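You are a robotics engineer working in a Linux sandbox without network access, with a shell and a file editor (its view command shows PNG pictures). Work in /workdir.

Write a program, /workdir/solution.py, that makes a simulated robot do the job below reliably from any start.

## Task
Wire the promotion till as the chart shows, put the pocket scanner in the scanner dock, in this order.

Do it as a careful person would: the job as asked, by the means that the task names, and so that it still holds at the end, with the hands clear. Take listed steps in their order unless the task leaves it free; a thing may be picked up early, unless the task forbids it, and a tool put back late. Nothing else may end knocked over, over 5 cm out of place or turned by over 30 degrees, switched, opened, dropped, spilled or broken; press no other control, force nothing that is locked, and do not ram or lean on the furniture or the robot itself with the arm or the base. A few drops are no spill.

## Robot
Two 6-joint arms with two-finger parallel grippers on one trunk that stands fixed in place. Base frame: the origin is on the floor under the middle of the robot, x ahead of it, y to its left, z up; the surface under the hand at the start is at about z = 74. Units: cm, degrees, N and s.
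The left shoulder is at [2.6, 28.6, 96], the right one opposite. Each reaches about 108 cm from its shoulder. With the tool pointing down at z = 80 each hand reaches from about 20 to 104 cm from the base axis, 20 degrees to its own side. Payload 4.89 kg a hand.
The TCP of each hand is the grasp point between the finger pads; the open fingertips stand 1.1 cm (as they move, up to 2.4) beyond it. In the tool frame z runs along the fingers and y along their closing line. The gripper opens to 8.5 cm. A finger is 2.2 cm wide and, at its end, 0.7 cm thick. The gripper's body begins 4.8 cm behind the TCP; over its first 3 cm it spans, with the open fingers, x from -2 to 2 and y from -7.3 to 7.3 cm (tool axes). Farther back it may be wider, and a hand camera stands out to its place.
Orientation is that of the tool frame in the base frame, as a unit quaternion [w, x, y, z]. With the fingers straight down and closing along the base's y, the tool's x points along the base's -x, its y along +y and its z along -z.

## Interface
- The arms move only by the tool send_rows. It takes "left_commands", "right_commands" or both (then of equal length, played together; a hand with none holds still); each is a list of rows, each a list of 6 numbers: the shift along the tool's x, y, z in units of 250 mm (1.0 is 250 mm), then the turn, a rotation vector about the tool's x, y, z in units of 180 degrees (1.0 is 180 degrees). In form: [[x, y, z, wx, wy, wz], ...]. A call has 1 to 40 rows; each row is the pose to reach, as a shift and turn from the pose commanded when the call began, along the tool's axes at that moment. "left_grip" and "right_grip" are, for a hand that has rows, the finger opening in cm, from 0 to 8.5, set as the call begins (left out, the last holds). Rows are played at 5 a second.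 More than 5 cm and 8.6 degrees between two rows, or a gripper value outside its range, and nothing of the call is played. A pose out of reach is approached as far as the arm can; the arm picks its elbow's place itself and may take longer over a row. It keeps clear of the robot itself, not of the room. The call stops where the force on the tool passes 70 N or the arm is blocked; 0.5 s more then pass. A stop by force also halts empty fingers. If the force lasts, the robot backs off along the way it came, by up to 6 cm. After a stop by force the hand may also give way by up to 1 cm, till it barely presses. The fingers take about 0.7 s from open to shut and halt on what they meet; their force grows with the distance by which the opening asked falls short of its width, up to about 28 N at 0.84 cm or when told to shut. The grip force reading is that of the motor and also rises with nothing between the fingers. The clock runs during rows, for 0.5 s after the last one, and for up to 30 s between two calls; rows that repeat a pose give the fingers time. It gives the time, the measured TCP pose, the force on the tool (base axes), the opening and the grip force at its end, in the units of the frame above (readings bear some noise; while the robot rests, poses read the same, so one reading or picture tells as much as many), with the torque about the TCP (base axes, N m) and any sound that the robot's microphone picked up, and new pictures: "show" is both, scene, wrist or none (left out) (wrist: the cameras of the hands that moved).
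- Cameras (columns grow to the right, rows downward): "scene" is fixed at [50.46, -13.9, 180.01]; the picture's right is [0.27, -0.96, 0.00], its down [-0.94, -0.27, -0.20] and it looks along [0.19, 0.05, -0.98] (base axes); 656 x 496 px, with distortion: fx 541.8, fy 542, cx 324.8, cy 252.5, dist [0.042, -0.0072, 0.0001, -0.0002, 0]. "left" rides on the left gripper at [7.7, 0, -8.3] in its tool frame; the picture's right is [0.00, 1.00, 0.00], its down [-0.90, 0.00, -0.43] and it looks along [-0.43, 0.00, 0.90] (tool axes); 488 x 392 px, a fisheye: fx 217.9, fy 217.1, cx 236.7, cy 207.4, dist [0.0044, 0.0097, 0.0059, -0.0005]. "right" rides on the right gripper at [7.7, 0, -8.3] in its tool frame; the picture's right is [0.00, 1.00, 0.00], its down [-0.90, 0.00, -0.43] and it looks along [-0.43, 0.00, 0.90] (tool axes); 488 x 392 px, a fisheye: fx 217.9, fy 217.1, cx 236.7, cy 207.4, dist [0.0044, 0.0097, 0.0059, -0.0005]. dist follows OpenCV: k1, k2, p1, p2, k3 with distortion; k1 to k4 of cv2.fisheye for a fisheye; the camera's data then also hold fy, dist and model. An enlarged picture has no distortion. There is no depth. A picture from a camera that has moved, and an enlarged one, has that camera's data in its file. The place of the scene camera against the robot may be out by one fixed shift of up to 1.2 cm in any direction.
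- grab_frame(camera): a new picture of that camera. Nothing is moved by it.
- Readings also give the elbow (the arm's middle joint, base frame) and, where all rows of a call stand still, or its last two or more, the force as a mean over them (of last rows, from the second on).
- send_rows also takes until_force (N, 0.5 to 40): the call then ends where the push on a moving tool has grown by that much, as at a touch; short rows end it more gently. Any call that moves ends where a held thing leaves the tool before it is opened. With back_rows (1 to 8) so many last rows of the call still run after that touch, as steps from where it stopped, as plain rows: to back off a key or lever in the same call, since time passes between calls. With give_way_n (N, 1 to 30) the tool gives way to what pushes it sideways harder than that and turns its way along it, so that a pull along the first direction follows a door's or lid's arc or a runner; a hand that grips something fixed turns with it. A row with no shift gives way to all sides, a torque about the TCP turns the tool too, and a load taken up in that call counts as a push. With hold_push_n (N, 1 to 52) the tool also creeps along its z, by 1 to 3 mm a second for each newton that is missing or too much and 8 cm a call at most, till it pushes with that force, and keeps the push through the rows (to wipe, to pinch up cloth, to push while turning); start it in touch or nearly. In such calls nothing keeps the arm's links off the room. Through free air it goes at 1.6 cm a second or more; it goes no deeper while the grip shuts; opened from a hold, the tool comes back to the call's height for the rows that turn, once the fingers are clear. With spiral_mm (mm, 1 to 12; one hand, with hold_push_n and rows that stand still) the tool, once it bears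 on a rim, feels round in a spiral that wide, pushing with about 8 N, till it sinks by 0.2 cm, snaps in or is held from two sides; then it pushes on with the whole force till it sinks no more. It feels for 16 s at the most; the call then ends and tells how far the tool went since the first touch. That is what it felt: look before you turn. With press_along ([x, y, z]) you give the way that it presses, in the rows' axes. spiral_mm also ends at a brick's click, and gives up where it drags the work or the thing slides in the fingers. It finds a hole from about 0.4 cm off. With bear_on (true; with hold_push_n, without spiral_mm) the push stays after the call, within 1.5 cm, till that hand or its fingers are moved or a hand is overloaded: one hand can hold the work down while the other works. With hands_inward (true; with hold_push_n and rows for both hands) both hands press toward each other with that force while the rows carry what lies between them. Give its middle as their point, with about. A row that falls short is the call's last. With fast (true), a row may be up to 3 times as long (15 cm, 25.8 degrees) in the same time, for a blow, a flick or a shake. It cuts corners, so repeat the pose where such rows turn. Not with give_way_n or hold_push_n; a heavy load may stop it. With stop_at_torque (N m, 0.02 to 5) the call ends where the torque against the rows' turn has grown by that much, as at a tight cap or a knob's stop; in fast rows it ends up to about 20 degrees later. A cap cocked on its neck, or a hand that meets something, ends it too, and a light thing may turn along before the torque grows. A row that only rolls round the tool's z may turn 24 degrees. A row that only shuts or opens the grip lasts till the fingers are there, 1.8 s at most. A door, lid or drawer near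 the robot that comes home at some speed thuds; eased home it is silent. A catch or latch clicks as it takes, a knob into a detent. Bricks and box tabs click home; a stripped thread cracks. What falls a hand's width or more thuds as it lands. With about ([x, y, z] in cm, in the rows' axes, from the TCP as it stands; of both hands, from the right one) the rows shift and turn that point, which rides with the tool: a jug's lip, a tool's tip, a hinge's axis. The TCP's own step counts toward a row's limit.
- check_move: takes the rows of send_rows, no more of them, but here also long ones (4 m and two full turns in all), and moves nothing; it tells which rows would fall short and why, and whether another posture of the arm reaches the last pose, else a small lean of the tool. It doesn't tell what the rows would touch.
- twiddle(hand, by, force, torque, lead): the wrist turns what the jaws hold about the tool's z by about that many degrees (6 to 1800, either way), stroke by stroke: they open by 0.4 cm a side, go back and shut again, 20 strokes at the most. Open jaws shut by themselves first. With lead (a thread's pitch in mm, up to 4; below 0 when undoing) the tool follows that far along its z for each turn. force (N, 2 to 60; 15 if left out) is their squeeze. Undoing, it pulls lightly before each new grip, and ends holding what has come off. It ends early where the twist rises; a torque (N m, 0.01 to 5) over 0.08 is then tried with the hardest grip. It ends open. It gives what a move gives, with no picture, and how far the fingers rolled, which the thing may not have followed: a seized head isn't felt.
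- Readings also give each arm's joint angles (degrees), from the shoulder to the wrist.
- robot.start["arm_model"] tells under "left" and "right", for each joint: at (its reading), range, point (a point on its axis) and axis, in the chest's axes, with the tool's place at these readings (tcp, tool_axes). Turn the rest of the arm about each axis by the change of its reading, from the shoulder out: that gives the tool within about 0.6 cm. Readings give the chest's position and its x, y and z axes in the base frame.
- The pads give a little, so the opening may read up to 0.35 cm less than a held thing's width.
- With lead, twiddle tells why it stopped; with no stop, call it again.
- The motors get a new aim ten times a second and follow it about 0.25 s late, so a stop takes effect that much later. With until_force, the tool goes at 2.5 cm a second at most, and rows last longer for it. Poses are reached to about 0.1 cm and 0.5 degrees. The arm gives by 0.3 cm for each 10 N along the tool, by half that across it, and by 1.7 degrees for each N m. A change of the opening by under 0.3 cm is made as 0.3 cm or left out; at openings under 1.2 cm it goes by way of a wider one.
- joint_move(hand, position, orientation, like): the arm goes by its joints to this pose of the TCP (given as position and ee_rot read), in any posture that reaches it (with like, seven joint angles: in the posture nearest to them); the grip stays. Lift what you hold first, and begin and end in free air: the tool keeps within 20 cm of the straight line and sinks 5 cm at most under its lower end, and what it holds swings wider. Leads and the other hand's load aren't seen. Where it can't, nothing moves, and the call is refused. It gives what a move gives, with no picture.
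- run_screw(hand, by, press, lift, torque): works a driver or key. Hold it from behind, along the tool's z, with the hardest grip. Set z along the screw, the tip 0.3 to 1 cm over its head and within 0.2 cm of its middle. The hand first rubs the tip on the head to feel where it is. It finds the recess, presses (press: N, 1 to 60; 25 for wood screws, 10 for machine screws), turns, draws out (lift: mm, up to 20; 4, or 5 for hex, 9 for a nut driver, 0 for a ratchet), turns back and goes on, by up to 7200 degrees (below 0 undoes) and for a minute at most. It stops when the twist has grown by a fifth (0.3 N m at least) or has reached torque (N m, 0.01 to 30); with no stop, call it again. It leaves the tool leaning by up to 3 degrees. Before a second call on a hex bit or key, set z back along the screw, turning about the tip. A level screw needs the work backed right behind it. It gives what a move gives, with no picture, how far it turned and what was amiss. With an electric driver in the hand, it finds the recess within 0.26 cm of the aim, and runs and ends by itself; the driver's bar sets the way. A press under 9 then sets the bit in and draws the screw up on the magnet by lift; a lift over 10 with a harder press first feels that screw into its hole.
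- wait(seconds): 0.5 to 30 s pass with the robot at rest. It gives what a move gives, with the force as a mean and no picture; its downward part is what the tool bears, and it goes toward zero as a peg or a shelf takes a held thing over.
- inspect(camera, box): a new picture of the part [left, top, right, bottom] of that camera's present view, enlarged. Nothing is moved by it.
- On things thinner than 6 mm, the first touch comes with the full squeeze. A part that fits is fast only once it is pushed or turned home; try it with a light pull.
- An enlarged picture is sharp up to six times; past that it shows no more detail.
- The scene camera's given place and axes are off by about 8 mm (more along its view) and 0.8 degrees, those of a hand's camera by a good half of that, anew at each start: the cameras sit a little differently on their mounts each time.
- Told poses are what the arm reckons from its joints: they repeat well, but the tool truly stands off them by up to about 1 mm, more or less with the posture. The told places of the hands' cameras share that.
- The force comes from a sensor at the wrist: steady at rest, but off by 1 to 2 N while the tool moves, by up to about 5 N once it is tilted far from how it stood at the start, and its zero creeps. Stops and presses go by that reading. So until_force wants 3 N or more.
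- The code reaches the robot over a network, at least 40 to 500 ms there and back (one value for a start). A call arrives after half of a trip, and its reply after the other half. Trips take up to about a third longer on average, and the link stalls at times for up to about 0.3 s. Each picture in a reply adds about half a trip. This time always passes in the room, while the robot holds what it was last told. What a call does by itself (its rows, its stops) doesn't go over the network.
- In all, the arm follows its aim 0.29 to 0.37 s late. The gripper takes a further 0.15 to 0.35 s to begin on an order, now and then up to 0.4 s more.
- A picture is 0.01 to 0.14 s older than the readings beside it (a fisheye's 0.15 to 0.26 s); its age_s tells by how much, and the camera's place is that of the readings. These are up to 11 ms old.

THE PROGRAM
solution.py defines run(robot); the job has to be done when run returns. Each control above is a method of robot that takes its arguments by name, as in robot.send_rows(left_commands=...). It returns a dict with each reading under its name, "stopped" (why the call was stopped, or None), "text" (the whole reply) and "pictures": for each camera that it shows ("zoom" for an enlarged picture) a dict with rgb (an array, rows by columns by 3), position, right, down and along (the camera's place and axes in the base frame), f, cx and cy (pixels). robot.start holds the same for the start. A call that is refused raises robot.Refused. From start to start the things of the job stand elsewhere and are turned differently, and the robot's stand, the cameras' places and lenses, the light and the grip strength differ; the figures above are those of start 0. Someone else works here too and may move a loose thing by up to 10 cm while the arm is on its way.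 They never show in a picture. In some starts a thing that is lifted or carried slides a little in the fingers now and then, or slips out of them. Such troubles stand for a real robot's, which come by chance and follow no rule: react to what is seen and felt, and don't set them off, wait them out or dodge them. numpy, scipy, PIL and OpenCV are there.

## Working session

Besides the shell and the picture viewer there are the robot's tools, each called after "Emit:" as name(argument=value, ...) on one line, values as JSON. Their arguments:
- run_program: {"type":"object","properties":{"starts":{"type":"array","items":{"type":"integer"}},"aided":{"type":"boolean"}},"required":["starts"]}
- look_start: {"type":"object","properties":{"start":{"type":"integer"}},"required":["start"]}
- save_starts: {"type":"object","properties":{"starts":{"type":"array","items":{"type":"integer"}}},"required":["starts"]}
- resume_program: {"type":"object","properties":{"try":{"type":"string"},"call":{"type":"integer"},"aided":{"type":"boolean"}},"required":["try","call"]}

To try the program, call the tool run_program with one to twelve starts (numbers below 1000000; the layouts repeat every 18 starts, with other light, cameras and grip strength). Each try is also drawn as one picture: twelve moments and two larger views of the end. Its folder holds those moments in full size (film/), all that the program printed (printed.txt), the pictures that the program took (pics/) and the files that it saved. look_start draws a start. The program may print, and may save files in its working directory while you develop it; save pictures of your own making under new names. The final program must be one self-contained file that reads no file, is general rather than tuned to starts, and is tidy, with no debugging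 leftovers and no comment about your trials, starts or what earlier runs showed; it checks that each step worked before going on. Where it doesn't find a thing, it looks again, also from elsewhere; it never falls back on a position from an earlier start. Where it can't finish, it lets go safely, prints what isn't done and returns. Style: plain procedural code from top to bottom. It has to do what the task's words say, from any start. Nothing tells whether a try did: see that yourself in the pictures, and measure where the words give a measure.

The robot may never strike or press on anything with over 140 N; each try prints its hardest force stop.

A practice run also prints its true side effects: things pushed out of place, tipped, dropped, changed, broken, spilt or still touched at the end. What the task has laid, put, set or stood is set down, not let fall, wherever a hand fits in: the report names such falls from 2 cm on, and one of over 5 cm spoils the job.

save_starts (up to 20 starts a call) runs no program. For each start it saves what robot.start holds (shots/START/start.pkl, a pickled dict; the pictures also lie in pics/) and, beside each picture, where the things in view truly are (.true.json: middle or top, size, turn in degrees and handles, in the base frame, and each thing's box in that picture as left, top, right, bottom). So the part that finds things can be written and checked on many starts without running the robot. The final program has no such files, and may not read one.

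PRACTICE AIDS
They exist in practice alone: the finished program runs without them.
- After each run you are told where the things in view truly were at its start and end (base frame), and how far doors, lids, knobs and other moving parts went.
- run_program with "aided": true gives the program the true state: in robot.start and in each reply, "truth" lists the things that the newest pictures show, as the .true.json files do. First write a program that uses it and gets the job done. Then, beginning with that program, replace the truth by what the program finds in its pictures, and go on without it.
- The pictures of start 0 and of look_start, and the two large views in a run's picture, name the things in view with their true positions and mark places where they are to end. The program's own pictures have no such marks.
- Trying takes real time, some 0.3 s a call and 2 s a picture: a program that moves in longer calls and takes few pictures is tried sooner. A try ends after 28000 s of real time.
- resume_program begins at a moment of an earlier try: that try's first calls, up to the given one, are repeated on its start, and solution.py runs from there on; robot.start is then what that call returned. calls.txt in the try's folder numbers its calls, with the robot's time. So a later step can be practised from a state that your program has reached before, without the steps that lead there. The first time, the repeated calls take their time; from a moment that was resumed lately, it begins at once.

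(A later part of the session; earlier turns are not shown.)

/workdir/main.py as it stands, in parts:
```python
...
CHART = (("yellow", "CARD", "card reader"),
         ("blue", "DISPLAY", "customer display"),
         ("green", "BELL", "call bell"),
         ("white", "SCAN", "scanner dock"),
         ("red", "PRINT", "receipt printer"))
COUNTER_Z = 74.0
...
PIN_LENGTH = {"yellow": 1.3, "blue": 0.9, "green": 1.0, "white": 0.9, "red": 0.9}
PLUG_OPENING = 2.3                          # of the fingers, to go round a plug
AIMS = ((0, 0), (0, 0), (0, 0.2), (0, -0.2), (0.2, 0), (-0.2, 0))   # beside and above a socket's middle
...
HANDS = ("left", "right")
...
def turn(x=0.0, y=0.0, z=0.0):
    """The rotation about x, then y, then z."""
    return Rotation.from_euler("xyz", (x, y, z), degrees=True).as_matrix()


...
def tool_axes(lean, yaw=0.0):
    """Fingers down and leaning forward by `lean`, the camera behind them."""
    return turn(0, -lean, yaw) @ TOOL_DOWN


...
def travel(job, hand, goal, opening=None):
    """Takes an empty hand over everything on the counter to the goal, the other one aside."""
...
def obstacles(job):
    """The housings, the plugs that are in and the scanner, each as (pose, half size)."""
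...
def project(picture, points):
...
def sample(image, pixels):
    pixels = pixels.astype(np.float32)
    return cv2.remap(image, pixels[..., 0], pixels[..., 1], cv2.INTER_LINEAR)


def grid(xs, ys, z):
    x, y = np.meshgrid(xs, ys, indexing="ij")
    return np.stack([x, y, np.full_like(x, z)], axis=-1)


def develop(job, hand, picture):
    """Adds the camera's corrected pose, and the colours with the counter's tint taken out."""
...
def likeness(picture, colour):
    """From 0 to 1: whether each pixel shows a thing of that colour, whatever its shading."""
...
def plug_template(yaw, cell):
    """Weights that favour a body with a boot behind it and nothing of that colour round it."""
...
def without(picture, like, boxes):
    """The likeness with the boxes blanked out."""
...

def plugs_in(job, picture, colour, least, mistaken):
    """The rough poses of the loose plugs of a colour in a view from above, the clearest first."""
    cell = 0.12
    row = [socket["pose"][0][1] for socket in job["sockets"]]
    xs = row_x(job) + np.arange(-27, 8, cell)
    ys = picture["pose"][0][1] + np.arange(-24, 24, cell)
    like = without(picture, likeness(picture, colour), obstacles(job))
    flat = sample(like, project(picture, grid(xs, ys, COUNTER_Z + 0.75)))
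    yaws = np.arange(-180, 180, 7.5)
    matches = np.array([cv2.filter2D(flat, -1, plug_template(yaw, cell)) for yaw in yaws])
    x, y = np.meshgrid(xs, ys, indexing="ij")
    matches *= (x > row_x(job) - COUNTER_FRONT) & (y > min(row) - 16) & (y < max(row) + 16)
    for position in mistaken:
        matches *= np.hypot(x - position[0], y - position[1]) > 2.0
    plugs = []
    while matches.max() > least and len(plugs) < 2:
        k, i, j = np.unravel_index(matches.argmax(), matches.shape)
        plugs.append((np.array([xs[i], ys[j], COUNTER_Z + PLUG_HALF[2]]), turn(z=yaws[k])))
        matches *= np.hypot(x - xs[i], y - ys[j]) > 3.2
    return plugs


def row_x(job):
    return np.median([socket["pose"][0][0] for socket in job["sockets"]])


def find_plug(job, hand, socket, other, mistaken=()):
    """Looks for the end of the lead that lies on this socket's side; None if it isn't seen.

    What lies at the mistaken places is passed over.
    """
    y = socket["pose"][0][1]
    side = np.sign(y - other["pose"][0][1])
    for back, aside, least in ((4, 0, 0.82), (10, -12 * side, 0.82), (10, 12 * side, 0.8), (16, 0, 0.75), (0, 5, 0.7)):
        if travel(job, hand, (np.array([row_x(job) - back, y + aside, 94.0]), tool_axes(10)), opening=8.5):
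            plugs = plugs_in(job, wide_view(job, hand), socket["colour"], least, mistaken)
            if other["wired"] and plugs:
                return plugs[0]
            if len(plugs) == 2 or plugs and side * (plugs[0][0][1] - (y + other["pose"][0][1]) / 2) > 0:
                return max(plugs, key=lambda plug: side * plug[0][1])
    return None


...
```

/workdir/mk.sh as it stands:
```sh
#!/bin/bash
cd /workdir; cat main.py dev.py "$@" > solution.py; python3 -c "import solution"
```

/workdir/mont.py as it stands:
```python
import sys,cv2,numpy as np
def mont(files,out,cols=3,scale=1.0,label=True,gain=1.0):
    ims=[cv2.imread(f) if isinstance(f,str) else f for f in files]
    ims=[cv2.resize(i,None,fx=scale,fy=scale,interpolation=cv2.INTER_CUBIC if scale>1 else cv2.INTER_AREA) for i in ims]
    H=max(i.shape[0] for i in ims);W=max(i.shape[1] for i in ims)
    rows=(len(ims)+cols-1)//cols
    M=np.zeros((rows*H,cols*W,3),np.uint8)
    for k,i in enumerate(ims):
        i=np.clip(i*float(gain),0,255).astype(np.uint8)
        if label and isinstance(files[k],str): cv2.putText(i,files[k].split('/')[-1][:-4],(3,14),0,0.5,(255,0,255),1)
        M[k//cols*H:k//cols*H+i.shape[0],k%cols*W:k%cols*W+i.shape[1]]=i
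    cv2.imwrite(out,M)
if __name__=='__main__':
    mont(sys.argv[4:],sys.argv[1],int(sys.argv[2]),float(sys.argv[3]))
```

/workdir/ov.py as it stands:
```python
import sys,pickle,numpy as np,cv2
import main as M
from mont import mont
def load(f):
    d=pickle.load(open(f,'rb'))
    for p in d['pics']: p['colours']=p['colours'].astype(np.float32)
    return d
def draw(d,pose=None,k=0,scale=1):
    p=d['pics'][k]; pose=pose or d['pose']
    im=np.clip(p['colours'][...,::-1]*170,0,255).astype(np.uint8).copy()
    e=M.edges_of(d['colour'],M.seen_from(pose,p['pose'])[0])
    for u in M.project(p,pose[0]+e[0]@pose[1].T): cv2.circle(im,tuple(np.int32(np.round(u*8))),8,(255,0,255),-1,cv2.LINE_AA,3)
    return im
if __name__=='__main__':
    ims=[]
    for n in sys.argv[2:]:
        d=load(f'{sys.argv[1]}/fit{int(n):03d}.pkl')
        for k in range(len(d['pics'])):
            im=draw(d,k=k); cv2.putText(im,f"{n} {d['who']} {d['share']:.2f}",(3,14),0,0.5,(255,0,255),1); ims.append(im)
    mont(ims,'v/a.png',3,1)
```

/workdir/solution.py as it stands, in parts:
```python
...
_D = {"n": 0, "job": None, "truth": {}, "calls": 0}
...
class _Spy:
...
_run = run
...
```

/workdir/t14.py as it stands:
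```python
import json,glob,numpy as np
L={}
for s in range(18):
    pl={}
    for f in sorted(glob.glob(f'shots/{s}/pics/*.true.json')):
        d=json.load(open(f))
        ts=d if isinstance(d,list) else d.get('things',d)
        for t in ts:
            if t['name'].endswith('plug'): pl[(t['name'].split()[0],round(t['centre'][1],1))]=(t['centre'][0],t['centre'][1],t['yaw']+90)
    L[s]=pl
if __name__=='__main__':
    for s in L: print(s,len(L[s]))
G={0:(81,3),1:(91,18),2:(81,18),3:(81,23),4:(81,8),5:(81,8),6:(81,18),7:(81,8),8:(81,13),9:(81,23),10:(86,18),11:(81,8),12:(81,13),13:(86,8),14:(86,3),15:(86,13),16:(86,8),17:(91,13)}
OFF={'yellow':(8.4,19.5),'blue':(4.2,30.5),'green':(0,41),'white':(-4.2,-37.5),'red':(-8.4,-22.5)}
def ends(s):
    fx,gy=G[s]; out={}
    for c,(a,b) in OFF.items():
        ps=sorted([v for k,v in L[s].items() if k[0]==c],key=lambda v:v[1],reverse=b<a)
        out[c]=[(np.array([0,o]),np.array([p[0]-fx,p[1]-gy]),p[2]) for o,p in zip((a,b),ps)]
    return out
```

View /workdir/v/a.png

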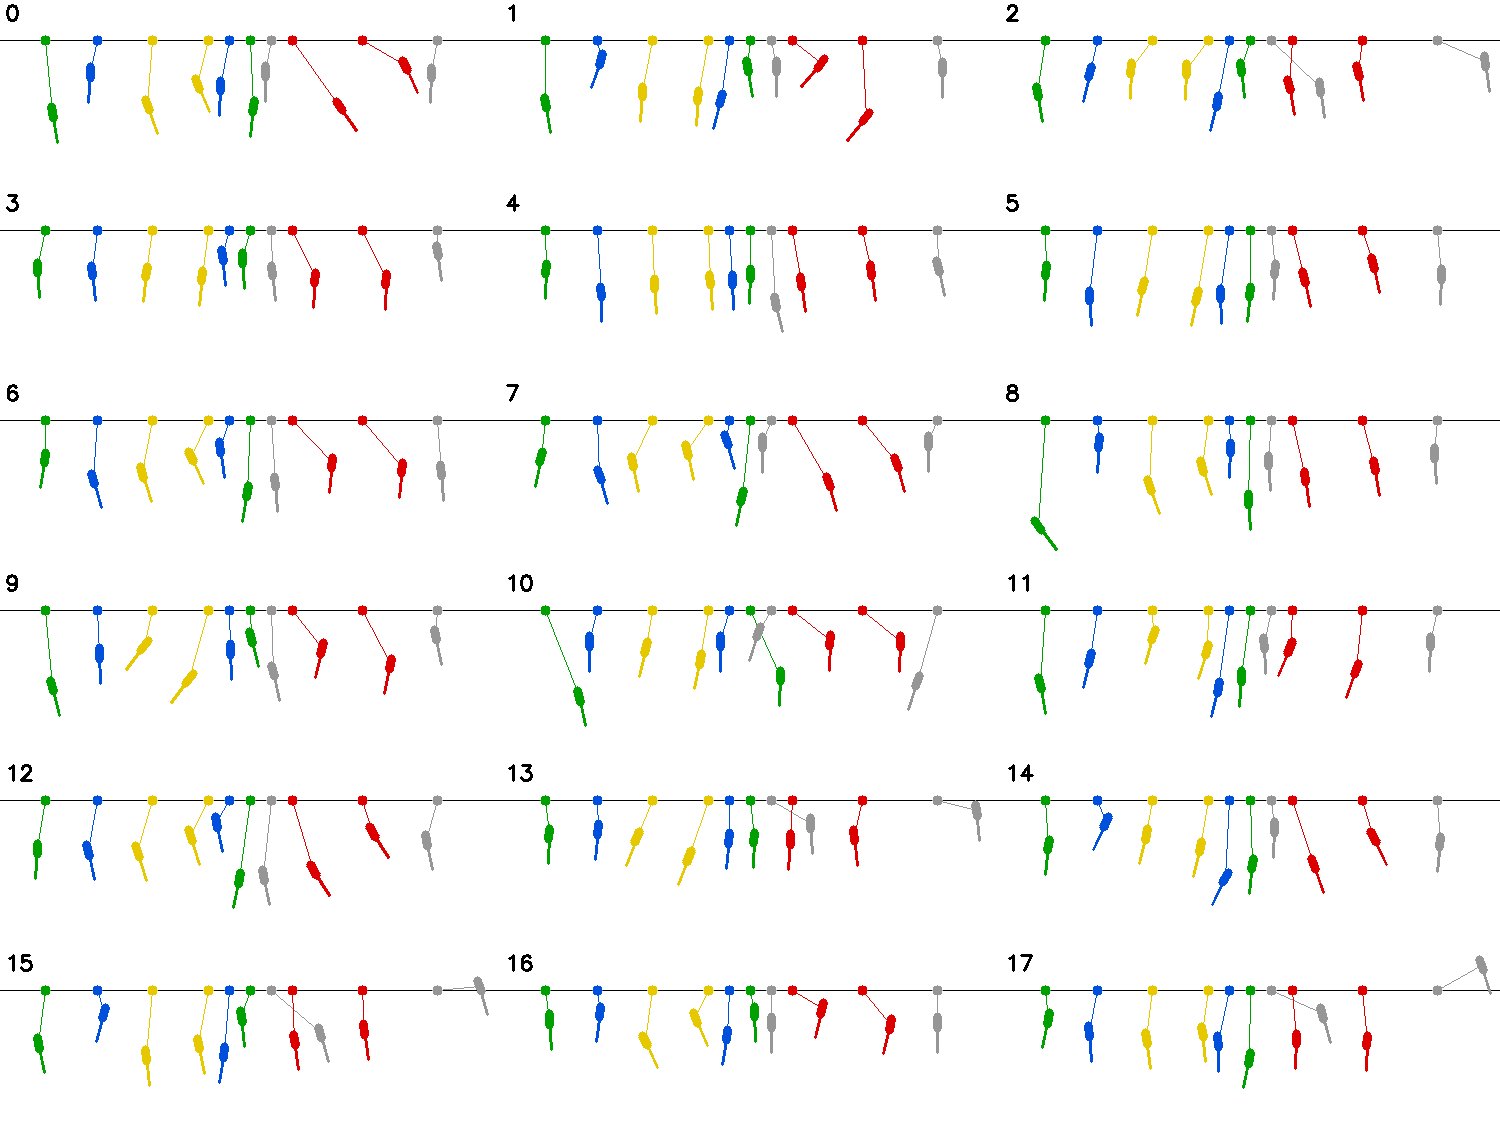

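```bash
cd /workdir && cat runs/012_start33/pics/607_left.json; grep -h calibrate runs/012_start33/printed.txt; cat > lib1.py <<'E'
import json,re,glob,os,numpy as np,cv2,main as M
from t14 import G,OFF
np.set_printoptions(precision=2,suppress=True,linewidth=200)
def job_of(run,wired=()):
    s=int(run.split('start')[-1])%18; fx,gy=G[s]
    job={"sockets":[],"scanner":None,"tints":{h:[] for h in M.HANDS},"mounting":{h:np.zeros(6) for h in M.HANDS}}
    for l in open(run+'/printed.txt'):
        m=re.search(r'calibrate (\w+) -> True \[(.*)\]',l)
        if m: job['mounting'][m[1]]=np.array(m[2].split(),float)
    for c,label,dev in M.CHART:
        for o,h in zip(OFF[c],('till',dev)):
            job['sockets'].append(dict(colour=c,name=c+h,device=h,pose=(np.array([fx,gy+o,77.]),np.eye(3)),wired=c in wired,misses=0))
    for h in M.HANDS:
        for f in sorted(glob.glob(f'{run}/pics/*_{h}.png'))[:4]: pic(job,f)
    return job
def pic(job,f,hand=None):
    d=json.load(open(f[:-4]+'.json')); d['rgb']=cv2.imread(f)[...,::-1].copy()
    return M.develop(job,hand or f[:-4].split('_')[-1],d)
E
cat > t16.py <<'E'
from lib1 import *
run='runs/012_start33'; job=job_of(run,('yellow','blue','green','white')); job['sockets'][-1]['wired']=True
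def scores(p,colour,close):
    cell=0.12; xs=M.row_x(job)+np.arange(-27,8,cell); ys=p['pose'][0][1]+np.arange(-24,24,cell)
    flat=M.sample(M.without(p,M.likeness(p,colour),M.obstacles(job)),M.project(p,M.grid(xs,ys,74.75)))
    if close: flat=cv2.morphologyEx(flat,cv2.MORPH_CLOSE,cv2.getStructuringElement(cv2.MORPH_ELLIPSE,(close,close)))
    yaws=np.arange(-180,180,7.5); m=np.array([cv2.filter2D(flat,-1,M.plug_template(y,cell)) for y in yaws])
    x,y=np.meshgrid(xs,ys,indexing='ij'); out=[]
    for _ in range(3):
        k,i,j=np.unravel_index(m.argmax(),m.shape); out.append(f"{m.max():.2f}@{xs[i]:.1f},{ys[j]:.1f},{yaws[k]:.0f}"); m*=np.hypot(x-xs[i],y-ys[j])>3.2
    return out
if __name__=='__main__':
  for n in (605,607,609,611,613):
    p=pic(job,f'{run}/pics/{n}_left.png')
    for c in (0,7,9,11): print(n,c,scores(p,'red',c))
E
python3 t16.py
```

```text
{"position": [67.04, -7.71, 100.84], "right": [-0.0046, 1.0, -0.0017], "down": [0.8131, 0.0048, 0.5821], "along": [0.5821, 0.0013, -0.8132], "f": 217.9, "cx": 236.7, "cy": 207.4, "fy": 217.1, "dist": [0.0044, 0.0097, 0.0059, -0.0005], "model": "fisheye", "age_s": 0.21}[26|46] calibrate left -> True [-0.39 -0.    1.01 -0.19  0.19 -0.35]
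[72|125] calibrate right -> True [-0.17  0.19  0.93  0.17 -0.15 -0.17]
605 0 ['0.78@76.4,4.1,22', '0.43@72.2,2.1,-150', '0.40@72.3,-4.2,128']
605 7 ['0.82@76.4,4.1,22', '0.43@72.3,2.2,-150', '0.40@72.3,-4.2,128']
605 9 ['0.89@76.2,4.0,22', '0.44@72.6,2.3,-150', '0.40@72.3,-4.2,128']
605 11 ['0.90@76.2,4.0,22', '0.44@72.7,2.3,-150', '0.40@72.3,-4.2,128']
607 0 ['0.81@76.4,4.1,22', '0.45@72.3,2.1,-150', '0.41@81.6,-9.8,0']
607 7 ['0.87@76.4,4.1,22', '0.45@72.2,2.1,-150', '0.41@81.6,-9.8,0']
607 9 ['0.94@76.3,4.0,22', '0.46@72.7,2.3,-150', '0.41@81.6,-9.8,0']
607 11 ['0.96@76.3,4.0,22', '0.46@72.4,2.2,-150', '0.41@81.6,-9.8,0']
609 0 ['0.62@76.0,4.0,22', '0.43@72.6,2.3,-150', '0.36@72.3,-4.6,-60']
609 7 ['0.66@76.0,4.0,22', '0.43@72.6,2.3,-150', '0.37@72.3,-4.6,-60']
609 9 ['0.79@76.0,4.0,22', '0.43@72.6,2.3,-150', '0.36@72.3,-4.6,-60']
609 11 ['0.83@76.0,4.0,22', '0.43@72.6,2.3,-150', '0.37@72.3,-4.6,-60']
611 0 ['0.67@76.3,4.1,22', '0.46@73.4,2.7,-142', '0.34@70.5,-2.1,-90']
611 7 ['0.70@76.3,4.1,22', '0.46@73.4,2.7,-142', '0.34@70.5,-2.1,-90']
611 9 ['0.78@76.3,4.1,22', '0.46@73.3,2.9,-150', '0.35@70.5,-2.1,-90']
611 11 ['0.84@76.3,4.1,22', '0.46@73.3,2.9,-150', '0.35@73.0,-5.0,128']
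613 0 ['0.64@76.2,4.0,22', '0.42@72.2,2.1,-150', '0.42@72.3,-4.4,-60']
613 7 ['0.68@76.2,4.0,22', '0.42@72.4,-4.7,-60', '0.42@72.2,2.1,-150']
613 9 ['0.72@76.2,4.0,22', '0.42@72.2,2.1,-150', '0.42@72.3,-4.4,-60']
613 11 ['0.77@76.2,4.0,22', '0.42@72.2,2.1,-150', '0.42@72.3,-4.4,-60']
```

```bash
cd /workdir && cat > t17.py <<'E'
from lib1 import *
import t16,t14
res={}
for run in sorted(glob.glob('runs/012_start*')):
    s=int(run.split('start')[-1])%18
    job=job_of(run); t16.job=job
    fs=[f for f in sorted(glob.glob(run+'/pics/*_left.png')+glob.glob(run+'/pics/*_right.png')) if abs(json.load(open(f[:-4]+'.json'))['position'][2]-100.8)<0.5][:10:3]
    for f in fs:
        p=pic(job,f)
        for c in OFF:
            for close in (0,11):
                for t in t16.scores(p,c,close):
                    sc,r=t.split('@'); x,y,yaw=map(float,r.split(','))
                    d=min(np.hypot(v[0]-x,v[1]-y) for k,v in t14.L[s].items() if k[0]==c)
                    res.setdefault((c,close,d<1.2),[]).append((float(sc),f[5:],x,y))
for k in sorted(res):
    v=sorted(res[k]); print(k,len(v),[a[0] for a in v[:6]] if k[2] else [a[0] for a in v[-8:]], '' if k[2] else v[-1])
E
python3 t17.py
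```

```text
('blue', 0, np.False_) 98 [0.51, 0.52, 0.52, 0.54, 0.55, 0.56, 0.57, 0.6] (0.6, '012_start22/pics/139_right.png', 85.9, -53.3)
('blue', 0, np.True_) 46 [0.58, 0.58, 0.68, 0.69, 0.69, 0.92] 
('blue', 11, np.False_) 98 [0.54, 0.54, 0.56, 0.57, 0.59, 0.6, 0.63, 0.76] (0.76, '012_start35/pics/155_left.png', 78.4, 45.0)
('blue', 11, np.True_) 46 [0.59, 0.62, 0.65, 0.68, 0.73, 0.93] 
('green', 0, np.False_) 108 [0.55, 0.56, 0.58, 0.59, 0.59, 0.64, 0.67, 0.84] (0.84, '012_start30/pics/148_left.png', 62.2, 15.8)
('green', 0, np.True_) 36 [0.58, 0.59, 0.95, 0.97, 0.97, 0.97] 
('green', 11, np.False_) 108 [0.56, 0.58, 0.58, 0.59, 0.6, 0.66, 0.68, 0.95] (0.95, '012_start30/pics/148_left.png', 62.2, 15.8)
('green', 11, np.True_) 36 [0.57, 0.59, 0.96, 0.97, 0.97, 0.97] 
('red', 0, np.False_) 92 [0.44, 0.44, 0.44, 0.44, 0.45, 0.45, 0.46, 0.49] (0.49, '012_start25/pics/113_right.png', 65.5, -8.6)
('red', 0, np.True_) 52 [0.51, 0.58, 0.71, 0.78, 0.78, 0.88] 
('red', 11, np.False_) 92 [0.44, 0.45, 0.45, 0.45, 0.45, 0.46, 0.46, 0.5] (0.5, '012_start25/pics/113_right.png', 65.5, -8.6)
('red', 11, np.True_) 52 [0.52, 0.58, 0.7, 0.74, 0.74, 0.75] 
('white', 0, np.False_) 104 [0.66, 0.67, 0.71, 0.72, 0.76, 0.79, 0.81, 0.85] (0.85, '012_start19/pics/149_left.png', 86.0, 18.4)
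('white', 0, np.True_) 40 [0.77, 0.78, 0.89, 0.95, 0.97, 0.97] 
('white', 11, np.False_) 105 [0.84, 0.86, 0.87, 0.88, 0.89, 0.89, 0.9, 0.95] (0.95, '012_start36/pics/158_left.png', 65.3, 9.6)
('white', 11, np.True_) 39 [0.75, 0.75, 0.92, 0.94, 0.94, 0.95] 
('yellow', 0, np.False_) 94 [0.75, 0.75, 0.76, 0.77, 0.79, 0.81, 0.85, 0.92] (0.92, '012_start26/pics/146_left.png', 66.4, 32.5)
('yellow', 0, np.True_) 50 [0.62, 0.73, 0.91, 0.91, 0.92, 0.92] 
('yellow', 11, np.False_) 94 [0.78, 0.78, 0.79, 0.8, 0.81, 0.83, 0.88, 0.93] (0.93, '012_start26/pics/146_left.png', 66.4, 32.5)
('yellow', 11, np.True_) 50 [0.61, 0.71, 0.86, 0.91, 0.92, 0.92] 
```

```bash
cd /workdir && python3 - <<'E'
s=open('t16.py').read()
s=s.replace("    if close: flat=cv2.morphologyEx(flat,cv2.MORPH_CLOSE,cv2.getStructuringElement(cv2.MORPH_ELLIPSE,(close,close)))",
"""    if close:
        others=M.sample(np.max([M.likeness(p,c) for c in OFF if c!=colour],axis=0),M.project(p,M.grid(xs,ys,74.75)))
        flat=np.maximum(flat,np.minimum(cv2.morphologyEx(flat,cv2.MORPH_CLOSE,cv2.getStructuringElement(cv2.MORPH_ELLIPSE,(close,close))),cv2.dilate(others,np.ones((5,5)))))""")
open('t16.py','w').write(s)
E
python3 t16.py | grep -E " (0|11) "; python3 t17.py | grep -v " 0, np"
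```

```text
605 0 ['0.78@76.4,4.1,22', '0.43@72.2,2.1,-150', '0.40@72.3,-4.2,128']
605 11 ['0.90@76.2,4.0,22', '0.44@72.7,2.3,-150', '0.40@72.3,-4.2,128']
607 0 ['0.81@76.4,4.1,22', '0.45@72.3,2.1,-150', '0.41@81.6,-9.8,0']
607 11 ['0.95@76.3,4.0,22', '0.45@72.3,2.1,-150', '0.41@81.6,-9.8,0']
609 0 ['0.62@76.0,4.0,22', '0.43@72.6,2.3,-150', '0.36@72.3,-4.6,-60']
609 11 ['0.81@76.0,4.0,22', '0.43@72.6,2.3,-150', '0.36@72.3,-4.6,-60']
611 0 ['0.67@76.3,4.1,22', '0.46@73.4,2.7,-142', '0.34@70.5,-2.1,-90']
611 11 ['0.80@76.3,4.1,22', '0.44@73.3,2.9,-150', '0.34@70.5,-2.1,-90']
613 0 ['0.64@76.2,4.0,22', '0.42@72.2,2.1,-150', '0.42@72.3,-4.4,-60']
613 11 ['0.75@76.2,4.0,22', '0.42@72.2,2.1,-150', '0.42@72.3,-4.4,-60']
('blue', 11, np.False_) 98 [0.52, 0.52, 0.55, 0.55, 0.57, 0.57, 0.61, 0.74] (0.74, '012_start35/pics/155_left.png', 78.4, 45.0)
('blue', 11, np.True_) 46 [0.58, 0.59, 0.65, 0.68, 0.7, 0.93] 
('green', 11, np.False_) 108 [0.56, 0.58, 0.58, 0.59, 0.59, 0.64, 0.67, 0.84] (0.84, '012_start30/pics/148_left.png', 62.2, 15.8)
('green', 11, np.True_) 36 [0.59, 0.59, 0.96, 0.97, 0.97, 0.97] 
('red', 11, np.False_) 92 [0.44, 0.44, 0.44, 0.44, 0.45, 0.45, 0.46, 0.49] (0.49, '012_start25/pics/113_right.png', 65.5, -8.6)
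('red', 11, np.True_) 52 [0.51, 0.58, 0.71, 0.78, 0.78, 0.88] 
('white', 11, np.False_) 104 [0.79, 0.8, 0.8, 0.81, 0.81, 0.81, 0.81, 0.86] (0.86, '012_start19/pics/149_left.png', 86.0, 18.4)
('white', 11, np.True_) 40 [0.77, 0.78, 0.89, 0.95, 0.97, 0.97] 
('yellow', 11, np.False_) 94 [0.75, 0.75, 0.76, 0.77, 0.79, 0.81, 0.85, 0.92] (0.92, '012_start26/pics/146_left.png', 66.4, 32.5)
('yellow', 11, np.True_) 50 [0.62, 0.73, 0.91, 0.91, 0.92, 0.92] 
```

```bash
cd /workdir && python3 - <<'E'
s=open('main.py').read()
def rep(a,b,n=1):
    global s
    assert s.count(a)==n,(s.count(a),a)
    s=s.replace(a,b)
rep('''def plugs_in(job, picture, colour, least, mistaken):''','''def bridged(flat, cables):
    """The likeness of a thing, with the gaps filled where cables of other colours lie across it."""
    closed = cv2.morphologyEx(flat, cv2.MORPH_CLOSE, cv2.getStructuringElement(cv2.MORPH_ELLIPSE, (11, 11)))
    return np.maximum(flat, np.minimum(closed, cv2.dilate(cables, np.ones((5, 5)))))


def plugs_in(job, picture, colour, least, mistaken):''')
rep('''    like = without(picture, likeness(picture, colour), obstacles(job))
    flat = sample(like, project(picture, grid(xs, ys, COUNTER_Z + 0.75)))
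''','''    pixels = project(picture, grid(xs, ys, COUNTER_Z + 0.75))
    flat = sample(without(picture, likeness(picture, colour), obstacles(job)), pixels)
    if least < CLEAR_MATCH:
        others = [likeness(picture, other) for other, _, _ in CHART if other != colour]
        flat = bridged(flat, sample(np.max(others, axis=0), pixels))
''')
rep('''    for back, aside, least in ((4, 0, 0.82), (10, -12 * side, 0.82), (10, 12 * side, 0.8), (16, 0, 0.75), (0, 5, 0.7)):
        if travel(job, hand, (np.array([row_x(job) - back, y + aside, 94.0]), tool_axes(10)), opening=8.5):
''','''    for back, aside, least in ((4, 0, CLEAR_MATCH), (10, -12, CLEAR_MATCH), (10, 12, CLEAR_MATCH),
                               (16, 0, 0.75), (0, 5, 0.7), (6, -6, 0.6)):
        if travel(job, hand, (np.array([row_x(job) - back, y + side * aside, 94.0]), tool_axes(10)), opening=8.5):
''')
rep('''PLUG_OPENING = 2.3 ''','''CLEAR_MATCH = 0.82                          # how well a plug matches its template when nothing covers it
PLUG_OPENING = 2.3 ''')
open('main.py','w').write(s)
E
cat > mkres.py <<'E'
"""usage: mkres.py RUN CALL 'python body using job'  -> builds solution.py for resume_program"""
import sys,re,os
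from t14 import G,OFF
run,call,body=sys.argv[1],int(sys.argv[2]),sys.argv[3]
mount={};socks={};wired={}
for l in open(run+'/printed.txt'):
    m=re.match(r'\[(\d+)\|',l)
    if not m or int(m[1])>call: continue
    m=re.search(r'calibrate (\w+) -> True \[(.*)\]',l)
    if m: mount[m[1]]=list(map(float,m[2].split()))
    m=re.search(r'measure_socket \w+ (.*)/(\w+) -> True <\[(.*?)\] \[(.*?)\]>',l)
    if m: socks[m[1]]=(list(map(float,m[3].split())),float(m[4].split()[2]))
    m=re.search(r'sticks_out \w+ (.*)/\w+ -> (\S+)',l)
    if m: wired[m[1]]=m[2]!='None'
open('extra.py','w').write(f'''
def _instead(job):
    for h,m in {mount}.items(): job["mounting"][h]=np.array(m)
    socks={socks}; wired={wired}
    for colour,label,device in CHART:
        for name,housing in ((f"the till's {{label}} socket","till"),(f"the {{device}}",device)):
            job["sockets"].append(dict(colour=colour,name=name,device=housing,pose=(np.array(socks[name][0]),turn(z=socks[name][1])),wired=wired.get(name,False),misses=0))
    _D["calls"]={call}
'''+''.join('    '+l+'\n' for l in body.split('\n'))+'''    return []
def run(robot):
    spy=_Spy(robot); pics={}
    for h in HANDS:
        r=robot.grab_frame(camera=h); pics[h]=r["pictures"][h]
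    r=robot.wait(seconds=0.5)
    spy.start={**r,"pictures":pics}
    _run(spy)
    print("\\n"+" "*2500)
''')
os.system('./mk.sh extra.py')
E
python3 mkres.py runs/012_start33 418 'job["scanner"]=(np.array([95.9,-39.4,79]),np.eye(3))
wire_end(job,job["sockets"][8],job["sockets"][9])
check_socket(job,job["sockets"][6])'
```

```text
(no output)
```

Emit:
resume_program(try="012_start33", call=418, aided=true)

```text
start 33: the program ran to its end; ended at 871 s after 75 calls; force stops 0; side effects: none; picture: runs/013_start33/film.png
truly, at the start (base frame, cm): yellow lead middle [67.9, 27.5, 74.5]; yellow plug middle [75.2, 23.3, 74.6], turned -79.0 degrees; yellow plug middle [72.9, 33.8, 74.6], turned -83.0 degrees; blue lead middle [68.6, 32.1, 74.3]; blue plug middle [73.5, 18.2, 74.6], turned -98.0 degrees; blue plug middle [81.4, 42.2, 74.6], turned -105.0 degrees; green lead middle [65.9, 33.1, 74.3]; green plug middle [80.7, 14.7, 74.6], turned -84.0 degrees; green plug middle [75.3, 55.3, 74.6], turned -78.0 degrees; white lead middle [74.2, -21.7, 74.3]; white plug middle [77.4, -1.0, 74.6], turned -74.0 degrees; white plug middle [86.8, -32.9, 74.6], turned -74.0 degrees; red lead middle [70.7, -3.8, 74.3]; red plug middle [76.0, 4.1, 74.6], turned -82.0 degrees; red plug middle [78.1, -9.8, 74.6], turned -82.0 degrees; pocket scanner middle [78.2, -34.7, 79.0], turned -56.0 degrees
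truly, at the end (base frame, cm): yellow lead middle [78.5, 26.9, 76.6]; yellow plug middle [84.8, 21.3, 77.0], turned -90.0 degrees; yellow plug middle [84.8, 32.5, 77.0], turned -90.0 degrees; blue lead middle [75.4, 30.5, 75.4]; blue plug middle [84.6, 17.2, 77.0], turned -90.0 degrees; blue plug middle [84.6, 43.5, 77.0], turned -90.0 degrees; green lead middle [74.0, 32.7, 75.0]; green plug middle [84.6, 13.0, 77.0], turned -90.0 degrees; green plug middle [84.6, 54.0, 77.0], turned -90.0 degrees; white lead middle [75.5, -10.2, 75.1]; white plug middle [84.5, 8.7, 76.9], turned -90.0 degrees; white plug middle [84.5, -24.5, 77.0], turned -90.0 degrees; red lead middle [78.2, -2.5, 76.5]; red plug middle [84.6, 4.5, 77.0], turned -90.0 degrees; red plug middle [84.5, -9.5, 77.0], turned -90.0 degrees; pocket scanner middle [95.9, -39.4, 79.0], turned -90.0 degrees
```

```bash
cd /workdir && cut -c1-220 runs/013_start33/printed.txt | grep -v "^ *$" | head -60; python3 ov.py runs/013_start33 1 2 3
```

```text
[422|753] measure_socket left the till's PRINT socket/red -> True <[86.06  4.44 77.  ] [0.  0.  0.4]>
[431|767] find_plug left the till's PRINT socket/red the receipt printer/red -> <[76.1   4.09 74.6 ] [ 0.   0.  22.5]> 
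[432|767] check_move {'stopped': None, 'text': 'every row is in reach', 'every row is in reach': '', 'pictures': {}}
[435|772]   fit001 fit_lying_plug red <[76.25  4.17 74.65] [-0.8  1.1 22.7]> share 0.86 n1 0.0s ERR [ 0.01 -0.14  0.05] yaw -0.3 tilt 90 z [74.0, 75.2]
[435|772]   fit002 fit_lying_plug red <[76.25  4.18 74.65] [-0.8  1.1 22.7]> share 0.86 n9 0.3s ERR [ 0.01 -0.14  0.05] yaw -0.3 tilt 90 z [74.0, 75.2]
[435|772]   fit003 fit_lying_plug red <[76.24  4.17 74.68] [-0.8  1.2 22.7]> share 0.86 n7 0.1s ERR [-0.01 -0.15  0.08] yaw -0.3 tilt 90 z [74.0, 75.2]
[438|776]   fit004 fit_lying_plug red <[76.24  4.17 74.65] [-0.2  0.5 22.9]> share 0.84 n1 0.0s ERR [-0.01 -0.15  0.05] yaw -0.1 tilt 90 z [74.0, 75.2]
[438|776]   fit005 fit_lying_plug red <[76.24  4.16 74.65] [-0.2  0.6 22.9]> share 0.85 n9 0.2s ERR [-0.01 -0.15  0.05] yaw -0.1 tilt 90 z [74.0, 75.2]
[438|776]   fit006 fit_lying_plug red <[76.23  4.16 74.66] [-0.1  0.5 22.9]> share 0.84 n7 0.1s ERR [-0.01 -0.16  0.06] yaw -0.1 tilt 90 z [74.0, 75.2]
[438|776] hover_over_plug left red -> <[76.27  4.18 74.61] [-0.2  0.5 22.9]> 
[441|781]    send left 5 [] at [75.53, 3.9, 76.74] F [1.7, 0.5, -0.5] gap 2.32 0.8
[441|781] lower_onto left 0.30 -> True 
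[442|784] grip_plug left False -> <[-0.14  0.    2.87] [ 180.   -15.2 -179.9]> 1.63
[442|784] pick_plug left red -> <[-0.14  0.    2.87] [ 180.   -15.2 -179.9]> 
[443|786] carry_plug left the till's PRINT socket/red -> None 
[446|792] plug_in left the till's PRINT socket/red -> False 
[450|799]   fit007 sticks_out red <[84.4   4.33 77.  ] [0.8 0.3 0.4]> share 0.51 n3 0.1s ERR [ 5.85 -0.17  2.4 ] yaw -15.6 tilt 90 z [74.0, 75.2]
[454|806]   fit008 sticks_out red <[83.79  4.4  77.  ] [-2.1  0.8 -2.1]> share 0.53 n3 0.1s ERR [ 5.24 -0.1   2.4 ] yaw -18.1 tilt 90 z [74.0, 75.2]
[454|806] sticks_out left the till's PRINT socket/red -> None 
[458|813] measure_socket left the till's PRINT socket/red -> True <[86.    4.46 77.  ] [0.  0.  0.4]>
[461|817] find_plug left the till's PRINT socket/red the receipt printer/red -> <[78.61  4.32 74.6 ] [ 0.  0. 15.]> 
[465|822]   fit009 fit_lying_plug red <[78.56  4.36 74.63] [-0.1  0.6 16.6]> share 1.00 n1 0.0s ERR [ 0.01 -0.16  0.03] yaw 0.6 tilt 90 z [74.0, 75.2]
[465|822]   fit010 fit_lying_plug red <[78.55  4.35 74.64] [-0.1  0.6 16.6]> share 1.00 n7 0.1s ERR [ 0.   -0.16  0.04] yaw 0.6 tilt 90 z [74.0, 75.2]
[468|826]   fit011 fit_lying_plug red <[78.56  4.39 74.63] [-0.   0.3 16.7]> share 1.00 n1 0.0s ERR [ 0.01 -0.13  0.03] yaw 0.7 tilt 90 z [74.0, 75.2]
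[468|826]   fit012 fit_lying_plug red <[78.55  4.39 74.63] [-0.   0.3 16.7]> share 1.00 n7 0.1s ERR [ 0.01 -0.13  0.03] yaw 0.7 tilt 90 z [74.0, 75.2]
[468|826] hover_over_plug left red -> <[78.58  4.39 74.61] [-0.   0.3 16.7]> 
[471|831]    send left 5 [] at [77.79, 4.17, 76.71] F [0.8, 0.2, 0.0] gap 2.27 0.0
[471|831] lower_onto left 0.30 -> True 
[472|833] grip_plug left False -> <[-0.26 -0.    2.24] [-180.  -15.  180.]> 1.6
[472|833] pick_plug left red -> <[-0.26 -0.    2.24] [-180.  -15.  180.]> 
[475|837]   fit013 fit_held_plug red <[81.68  4.37 76.92] [-0.2 -3.1  0.4]> share 0.66 n1 0.0s ERR [ 0.13 -0.13 -0.08] yaw -0.6 tilt 91 z [76.4, 77.6]
[475|837] fit_held_plug left red -> <[-0.42 -0.08  2.37] [-180.   -12.1  179.9]> 
[475|837] slid? [-0.38 -0.06] False
[475|837] carry_plug left the till's PRINT socket/red -> <[-0.26 -0.08  2.24] [-180.  -15.  180.]> 
[477|845]    send left 24 ['heard: snap'] at [83.78, 4.48, 79.12] F [-16.9, 2.3, 2.8] gap 1.6 28.6
[477|845] push_home left the till's PRINT socket/red -> True rel [-0.03 -0.02  0.01] heldy -0.08
[480|852] plug_in left the till's PRINT socket/red -> True 
[484|858]   fit014 sticks_out red <[84.64  4.44 77.  ] [-0.2  0.6  0.3]> share 0.99 n3 0.1s ERR [-0.01 -0.06  0.  ] yaw 0.3 tilt 90 z [76.4, 77.6]
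[484|858] sticks_out left the till's PRINT socket/red -> -0.04 
[484|858] wire_end the till's PRINT socket/red the receipt printer/red -> None 
[488|864]   fit015 sticks_out white <[84.59  8.62 77.  ] [ 0.9 -0.6  0.6]> share 0.99 n3 0.1s ERR [ 0.04 -0.08  0.1 ] yaw 0.6 tilt 92 z [76.2, 77.6]
[488|864] sticks_out left the till's SCAN socket/white -> 0.03 
The till is wired and the scanner is in its dock.
```

View /workdir/v/a.png

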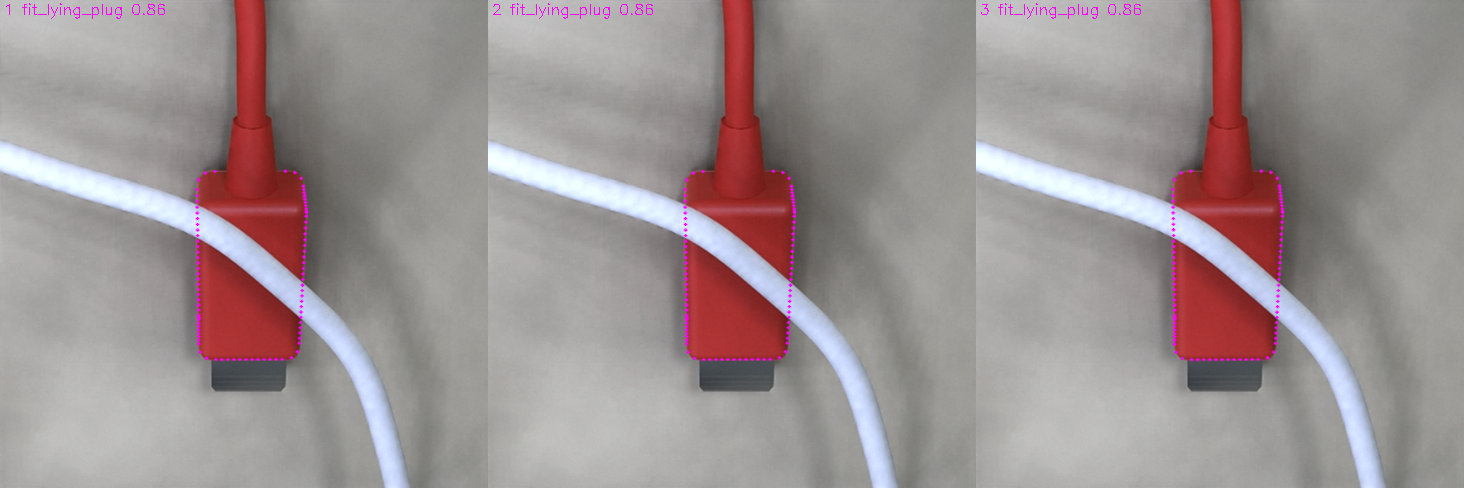

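```bash
cd /workdir && grep -h "sticks_out .* ERR" runs/01[01]_start*/printed.txt | awk '$0!~/z \[74/' | sed -E 's/.*sticks_out (\w+) .*tilt ([0-9]+) z (.*)/\1 \2 \3/' | sort | uniq -c; grep -l "pop" runs/*/printed.txt; grep -h "pop" runs/*/printed.txt | cut -c1-200; sed -n 1,80p runs/013_start33/calls.txt | sed -n 20,34p
```

```text
     68 blue 90 [76.4, 77.6]
      2 green 88 [76.2, 78.0]
     11 green 89 [76.4, 77.6]
     18 green 89 [76.4, 77.7]
     37 green 90 [76.4, 77.6]
      6 red 89 [76.4, 77.6]
      1 red 89 [76.4, 77.7]
     57 red 90 [76.4, 77.6]
      1 white 89 [76.4, 77.7]
     62 white 90 [76.4, 77.6]
      1 white 93 [76.2, 77.6]
      3 yellow 88 [76.4, 77.7]
      4 yellow 89 [76.4, 77.6]
     29 yellow 89 [76.4, 77.7]
     32 yellow 90 [76.4, 77.6]
      1 yellow 90 [76.4, 77.7]
runs/011_start10/printed.txt
[341|532]    send left  ['heard: pop'] at [81.19, 13.77, 93.11] F [-1.2, 0.7, -1.9] gap 2.27 0.1
20 37.8 s inspect
21 40.5 s send_rows
22 40.8 s inspect
23 43.6 s send_rows
24 43.8 s inspect
25 46.4 s send_rows
26 46.7 s inspect
27 49.5 s send_rows
28 51.4 s send_rows
29 54.5 s send_rows
30 56.6 s send_rows
31 56.9 s inspect
32 59.3 s send_rows
33 61.2 s send_rows
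34 63.3 s send_rows
```

```bash
cd /workdir && grep -n -E "tilt (93|88)" runs/01[01]_start*/printed.txt | grep sticks_out | cut -c1-220;  grep -n -E "yellow|pop|heard" runs/011_start12/printed.txt | grep -E "CARD|sticks|heard|ERR" | grep -v fit_lying | cut -c1-200 | head -24; cat shots/0/pics/*scene.true.json | head -c 1200
```

```text
runs/011_start10/printed.txt:305:[589|934]   fit077 sticks_out green <[84.63 17.93 76.99] [-89.7  -1.7   0.2]> share 0.99 n18 0.6s ERR [ 0.03 -0.07 -0.11] yaw -86.8 tilt 88 z [76.2, 78.0]
runs/011_start10/printed.txt:323:[613|972]   fit083 sticks_out green <[84.6  17.93 76.99] [-89.8  -2.1   0.1]> share 0.99 n18 0.5s ERR [ 0.   -0.07 -0.11] yaw -86.9 tilt 88 z [76.2, 78.0]
runs/011_start12/printed.txt:272:[545|1069]   fit061 sticks_out yellow <[79.6  21.46 77.  ] [ 0.4  1.7 -3.4]> share 0.99 n3 0.1s ERR [ 0.14 -0.05 -0.1 ] yaw -0.4 tilt 88 z [76.4, 77.7]
runs/011_start12/printed.txt:363:[707|1375]   fit088 sticks_out yellow <[79.59 21.44 77.  ] [ 0.4  1.7 -3.4]> share 0.99 n3 0.1s ERR [ 0.14 -0.07 -0.1 ] yaw -0.4 tilt 88 z [76.4, 77.7]
runs/011_start12/printed.txt:454:[869|1681]   fit115 sticks_out yellow <[79.58 21.46 77.  ] [ 0.4  1.7 -3.4]> share 0.99 n3 0.1s ERR [ 0.13 -0.05 -0.1 ] yaw -0.4 tilt 88 z [76.4, 77.7]
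runs/011_start13/printed.txt:234:[461|747]   fit054 sticks_out white <[84.55  3.74 77.  ] [ 0.1 -1.8  0.1]> share 0.99 n3 0.1s ERR [-0.    0.04  0.1 ] yaw 0.1 tilt 93 z [76.2, 77.6]
7:[47|92] measure_socket left the till's CARD socket/yellow -> True <[81.15 21.33 77.  ] [ 0.  0. -0.]>
27:[109|208] find_plug left the card reader/yellow the till's CARD socket/yellow -> <[70.57 35.26 74.6 ] [ 0.  0. 15.]> 
28:[111|211] find_plug left the till's CARD socket/yellow the card reader/yellow -> <[73.93 24.68 74.6 ] [ 0.  0. 15.]> 
29:[114|216] measure_socket left the till's CARD socket/yellow -> True <[81.15 21.33 77.  ] [ 0.   0.  -0.1]>
30:[117|222] find_plug left the till's CARD socket/yellow the card reader/yellow -> <[73.81 24.64 74.6 ] [ 0.  0. 15.]> 
38:[132|247]   fit007 fit_held_plug yellow <[76.47 21.31 76.85] [ 0.3 -4.7 -0.4]> share 0.52 n1 0.1s ERR [ 0.32 -0.1  -0.13] yaw -0.4 tilt 91 z [76.4, 77.6]
41:[132|247] carry_plug left the till's CARD socket/yellow -> <[-0.3  -0.04  2.27] [-179.9  -15.   179.9]> 
42:[135|258]    send left 24 ['heard: snap'] at [78.91, 21.37, 79.14] F [-20.8, 2.6, 2.4] gap 1.59 35.7
43:[135|258] push_home left the till's CARD socket/yellow -> True rel [0.   0.   0.01] heldy -0.04
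44:[137|263] plug_in left the till's CARD socket/yellow -> True 
45:[141|270]   fit008 sticks_out yellow <[79.75 21.33 77.  ] [0.2 0.3 0.1]> share 0.99 n3 0.1s ERR [ 0.1  -0.07  0.  ] yaw 0.1 tilt 90 z [76.4, 77.6]
46:[141|270] sticks_out left the till's CARD socket/yellow -> 0.01 
47:[141|270] wire_end the till's CARD socket/yellow the card reader/yellow -> None 
49:[148|282] find_plug left the card reader/yellow the till's CARD socket/yellow -> <[71.41 35.   74.6 ] [ 0.  0. 45.]> 
56:[163|309]   fit011 fit_held_plug yellow <[76.26 32.38 76.97] [-0.6 -1.2  0. ]> share 0.50 n1 0.0s ERR [ 0.21 -0.02 -0.03] yaw 0.0 tilt 90 z [76.4, 77.6]
60:[165|319]    send left 24 ['heard: snap'] at [78.9, 32.46, 79.18] F [-21.5, 1.8, 4.7] gap 1.59 36.2
63:[171|330]   fit012 sticks_out yellow <[79.76 32.41 77.  ] [0.3 0.7 0.1]> share 0.99 n3 0.1s ERR [ 0.11 -0.09  0.  ] yaw 0.1 tilt 90 z [76.4, 77.6]
64:[171|330] sticks_out left the card reader/yellow -> -0.03 
65:[171|330] wire_end the card reader/yellow the till's CARD socket/yellow -> None 
84:[207|396]    send left 24 ['heard: snap'] at [78.03, 17.13, 79.13] F [-19.9, 2.7, 1.0] gap 1.59 35.4
102:[237|455]    send left 24 ['heard: snap'] at [78.9, 43.43, 79.09] F [-19.4, 3.8, 3.4] gap 1.59 35.6
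122:[271|523]    send left 24 ['heard: snap'] at [78.92, 53.97, 79.14] F [-21.0, 1.1, 1.6] gap 1.59 35.9
140:[301|583]    send left 24 ['heard: snap', 'STOP24 the force on the tool '] at [78.89, 12.94, 79.2] F [-1.0, 1.2, 1.8] gap 1.59 35.6
161:[338|664]    send right 24 ['heard: snap', 'STOP24 the force on the tool '] at [78.54, -24.45, 79.08] F [-0.9, 0.2, 0.8] gap 1.59 35.5
{"time_s": 0.0, "things": [{"name": "yellow lead", "centre": [64.3, 16.2, 74.5], "corners": [[65.0, 11.9, 74.3], [70.0, 12.6, 74.6], [65.8, 22.7, 74.7], [61.7, 19.8, 74.6]], "top_z": 74.8, "box": [162, 237, 222, 272]}, {"name": "yellow plug", "centre": [72.2, 13.5, 74.6], "size": [1.6, 1.2, 5.1], "yaw": -67.0, "tilt": 90, "foot_top_z": [74.0, 75.2], "box": [213, 212, 223, 238]}, {"name": "yellow plug", "centre": [68.0, 23.5, 74.6], "size": [1.6, 1.2, 5.1], "yaw": -70.0, "tilt": 89, "foot_top_z": [74.0, 75.3], "box": [158, 219, 168, 245]}, {"name": "blue lead", "centre": [64.2, 22.3, 74.3], "corners": [[69.7, 8.9, 74.6], [72.3, 35.0, 74.6], [64.8, 34.4, 74.2], [62.0, 10.6, 74.2]], "top_z": 74.6, "box": [103, 198, 238, 281]}, {"name": "blue plug", "centre": [71.8, 8.9, 74.6], "size": [1.6, 1.2, 4.7], "yaw": -91.0, "tilt": 90, "foot_top_z": [74.0, 75.2], "box": [234, 221, 247, 244]}, {"name": "blue plug", "centre": [74.5, 34.9, 74.6], "size": [1.6, 1.2, 4.7], "yaw": -93.0, "tilt": 90, "foot_top_z": [74.0, 75.2], "box": [112, 176, 126, 199]}, {"name": "green lead", "centre": [56.8, 22.0, 70.5], "corners": [[55.9, 4.2, 73.7], [65.5, 2.5, 74.9], [64.4, 42.2, 74.9], [55.6, 40.4, 73.7]], "
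```

```bash
cd /workdir && python3 mkres.py runs/012_start36 503 'let_go(job,"right")
p=np.array([87.0,-45.7,76.3])
pics=[]
for d,lean,yaw in ((30,18,-25),(30,18,25),(26,25,80),(26,25,-80),(26,0,80),(26,0,-80)):
    ok=travel(job,"right",aim(p,d,lean,yaw),opening=8.5); _log(ok,job["reply"]["right_joint angles"])
    pics.append(close_view(job,"right",p,8.5))
_pk.dump(pics,open("views.pkl","wb"))
_log(_D["truth"])
_log(job["robot"]._r.start.get("arm_model"))'
```

```text
(no output)
```

Emit:
resume_program(try="012_start36", call=503, aided=true)

```text
start 36: the program ran to its end; ended at 815 s after 28 calls; force stops 0; side effects: pos scanner was dropped, not set down; pocket scanner was let fall 5 cm into its place; picture: runs/014_start36/film.png
truly, at the start (base frame, cm): yellow lead middle [64.3, 16.2, 74.5]; yellow plug middle [72.2, 13.5, 74.6], turned -67.0 degrees; yellow plug middle [68.0, 23.5, 74.6], turned -70.0 degrees; blue lead middle [64.2, 22.3, 74.3]; blue plug middle [71.8, 8.9, 74.6], turned -91.0 degrees; blue plug middle [74.5, 34.9, 74.6], turned -93.0 degrees; green lead middle [56.8, 22.0, 70.5]; green plug middle [67.7, 2.3, 74.9], turned -95.0 degrees; green plug middle [66.5, 42.5, 74.9], turned -81.0 degrees; white lead middle [64.8, -16.7, 74.2]; white plug middle [74.7, 0.0, 74.6], turned -90.0 degrees; white plug middle [74.4, -33.3, 74.6], turned -91.0 degrees; red lead middle [66.4, -24.6, 74.4]; red plug middle [67.8, -14.9, 74.6], turned -55.0 degrees; red plug middle [75.9, -28.0, 74.6], turned -66.0 degrees; pocket scanner middle [75.3, -44.3, 79.0], turned 90.0 degrees
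truly, at the end (base frame, cm): yellow lead middle [73.5, 16.9, 76.6]; yellow plug middle [79.8, 11.4, 77.0], turned -90.0 degrees; yellow plug middle [79.8, 22.5, 77.0], turned -90.0 degrees; blue lead middle [70.7, 20.3, 75.3]; blue plug middle [79.6, 7.2, 77.0], turned -90.0 degrees; blue plug middle [79.6, 33.5, 77.0], turned -90.0 degrees; green lead middle [67.6, 23.3, 75.0]; green plug middle [79.6, 3.0, 77.0], turned -90.0 degrees; green plug middle [79.6, 44.0, 77.0], turned -90.0 degrees; white lead middle [69.8, -17.8, 75.1]; white plug middle [79.6, -1.2, 77.0], turned -90.0 degrees; white plug middle [79.5, -34.5, 77.0], turned -90.0 degrees; red lead middle [73.2, -12.5, 76.5]; red plug middle [79.6, -5.4, 77.0], turned -90.0 degrees; red plug middle [79.5, -19.5, 77.0], turned -90.0 degrees; pocket scanner middle [87.0, -45.7, 76.3], turned 89.0 degrees
```

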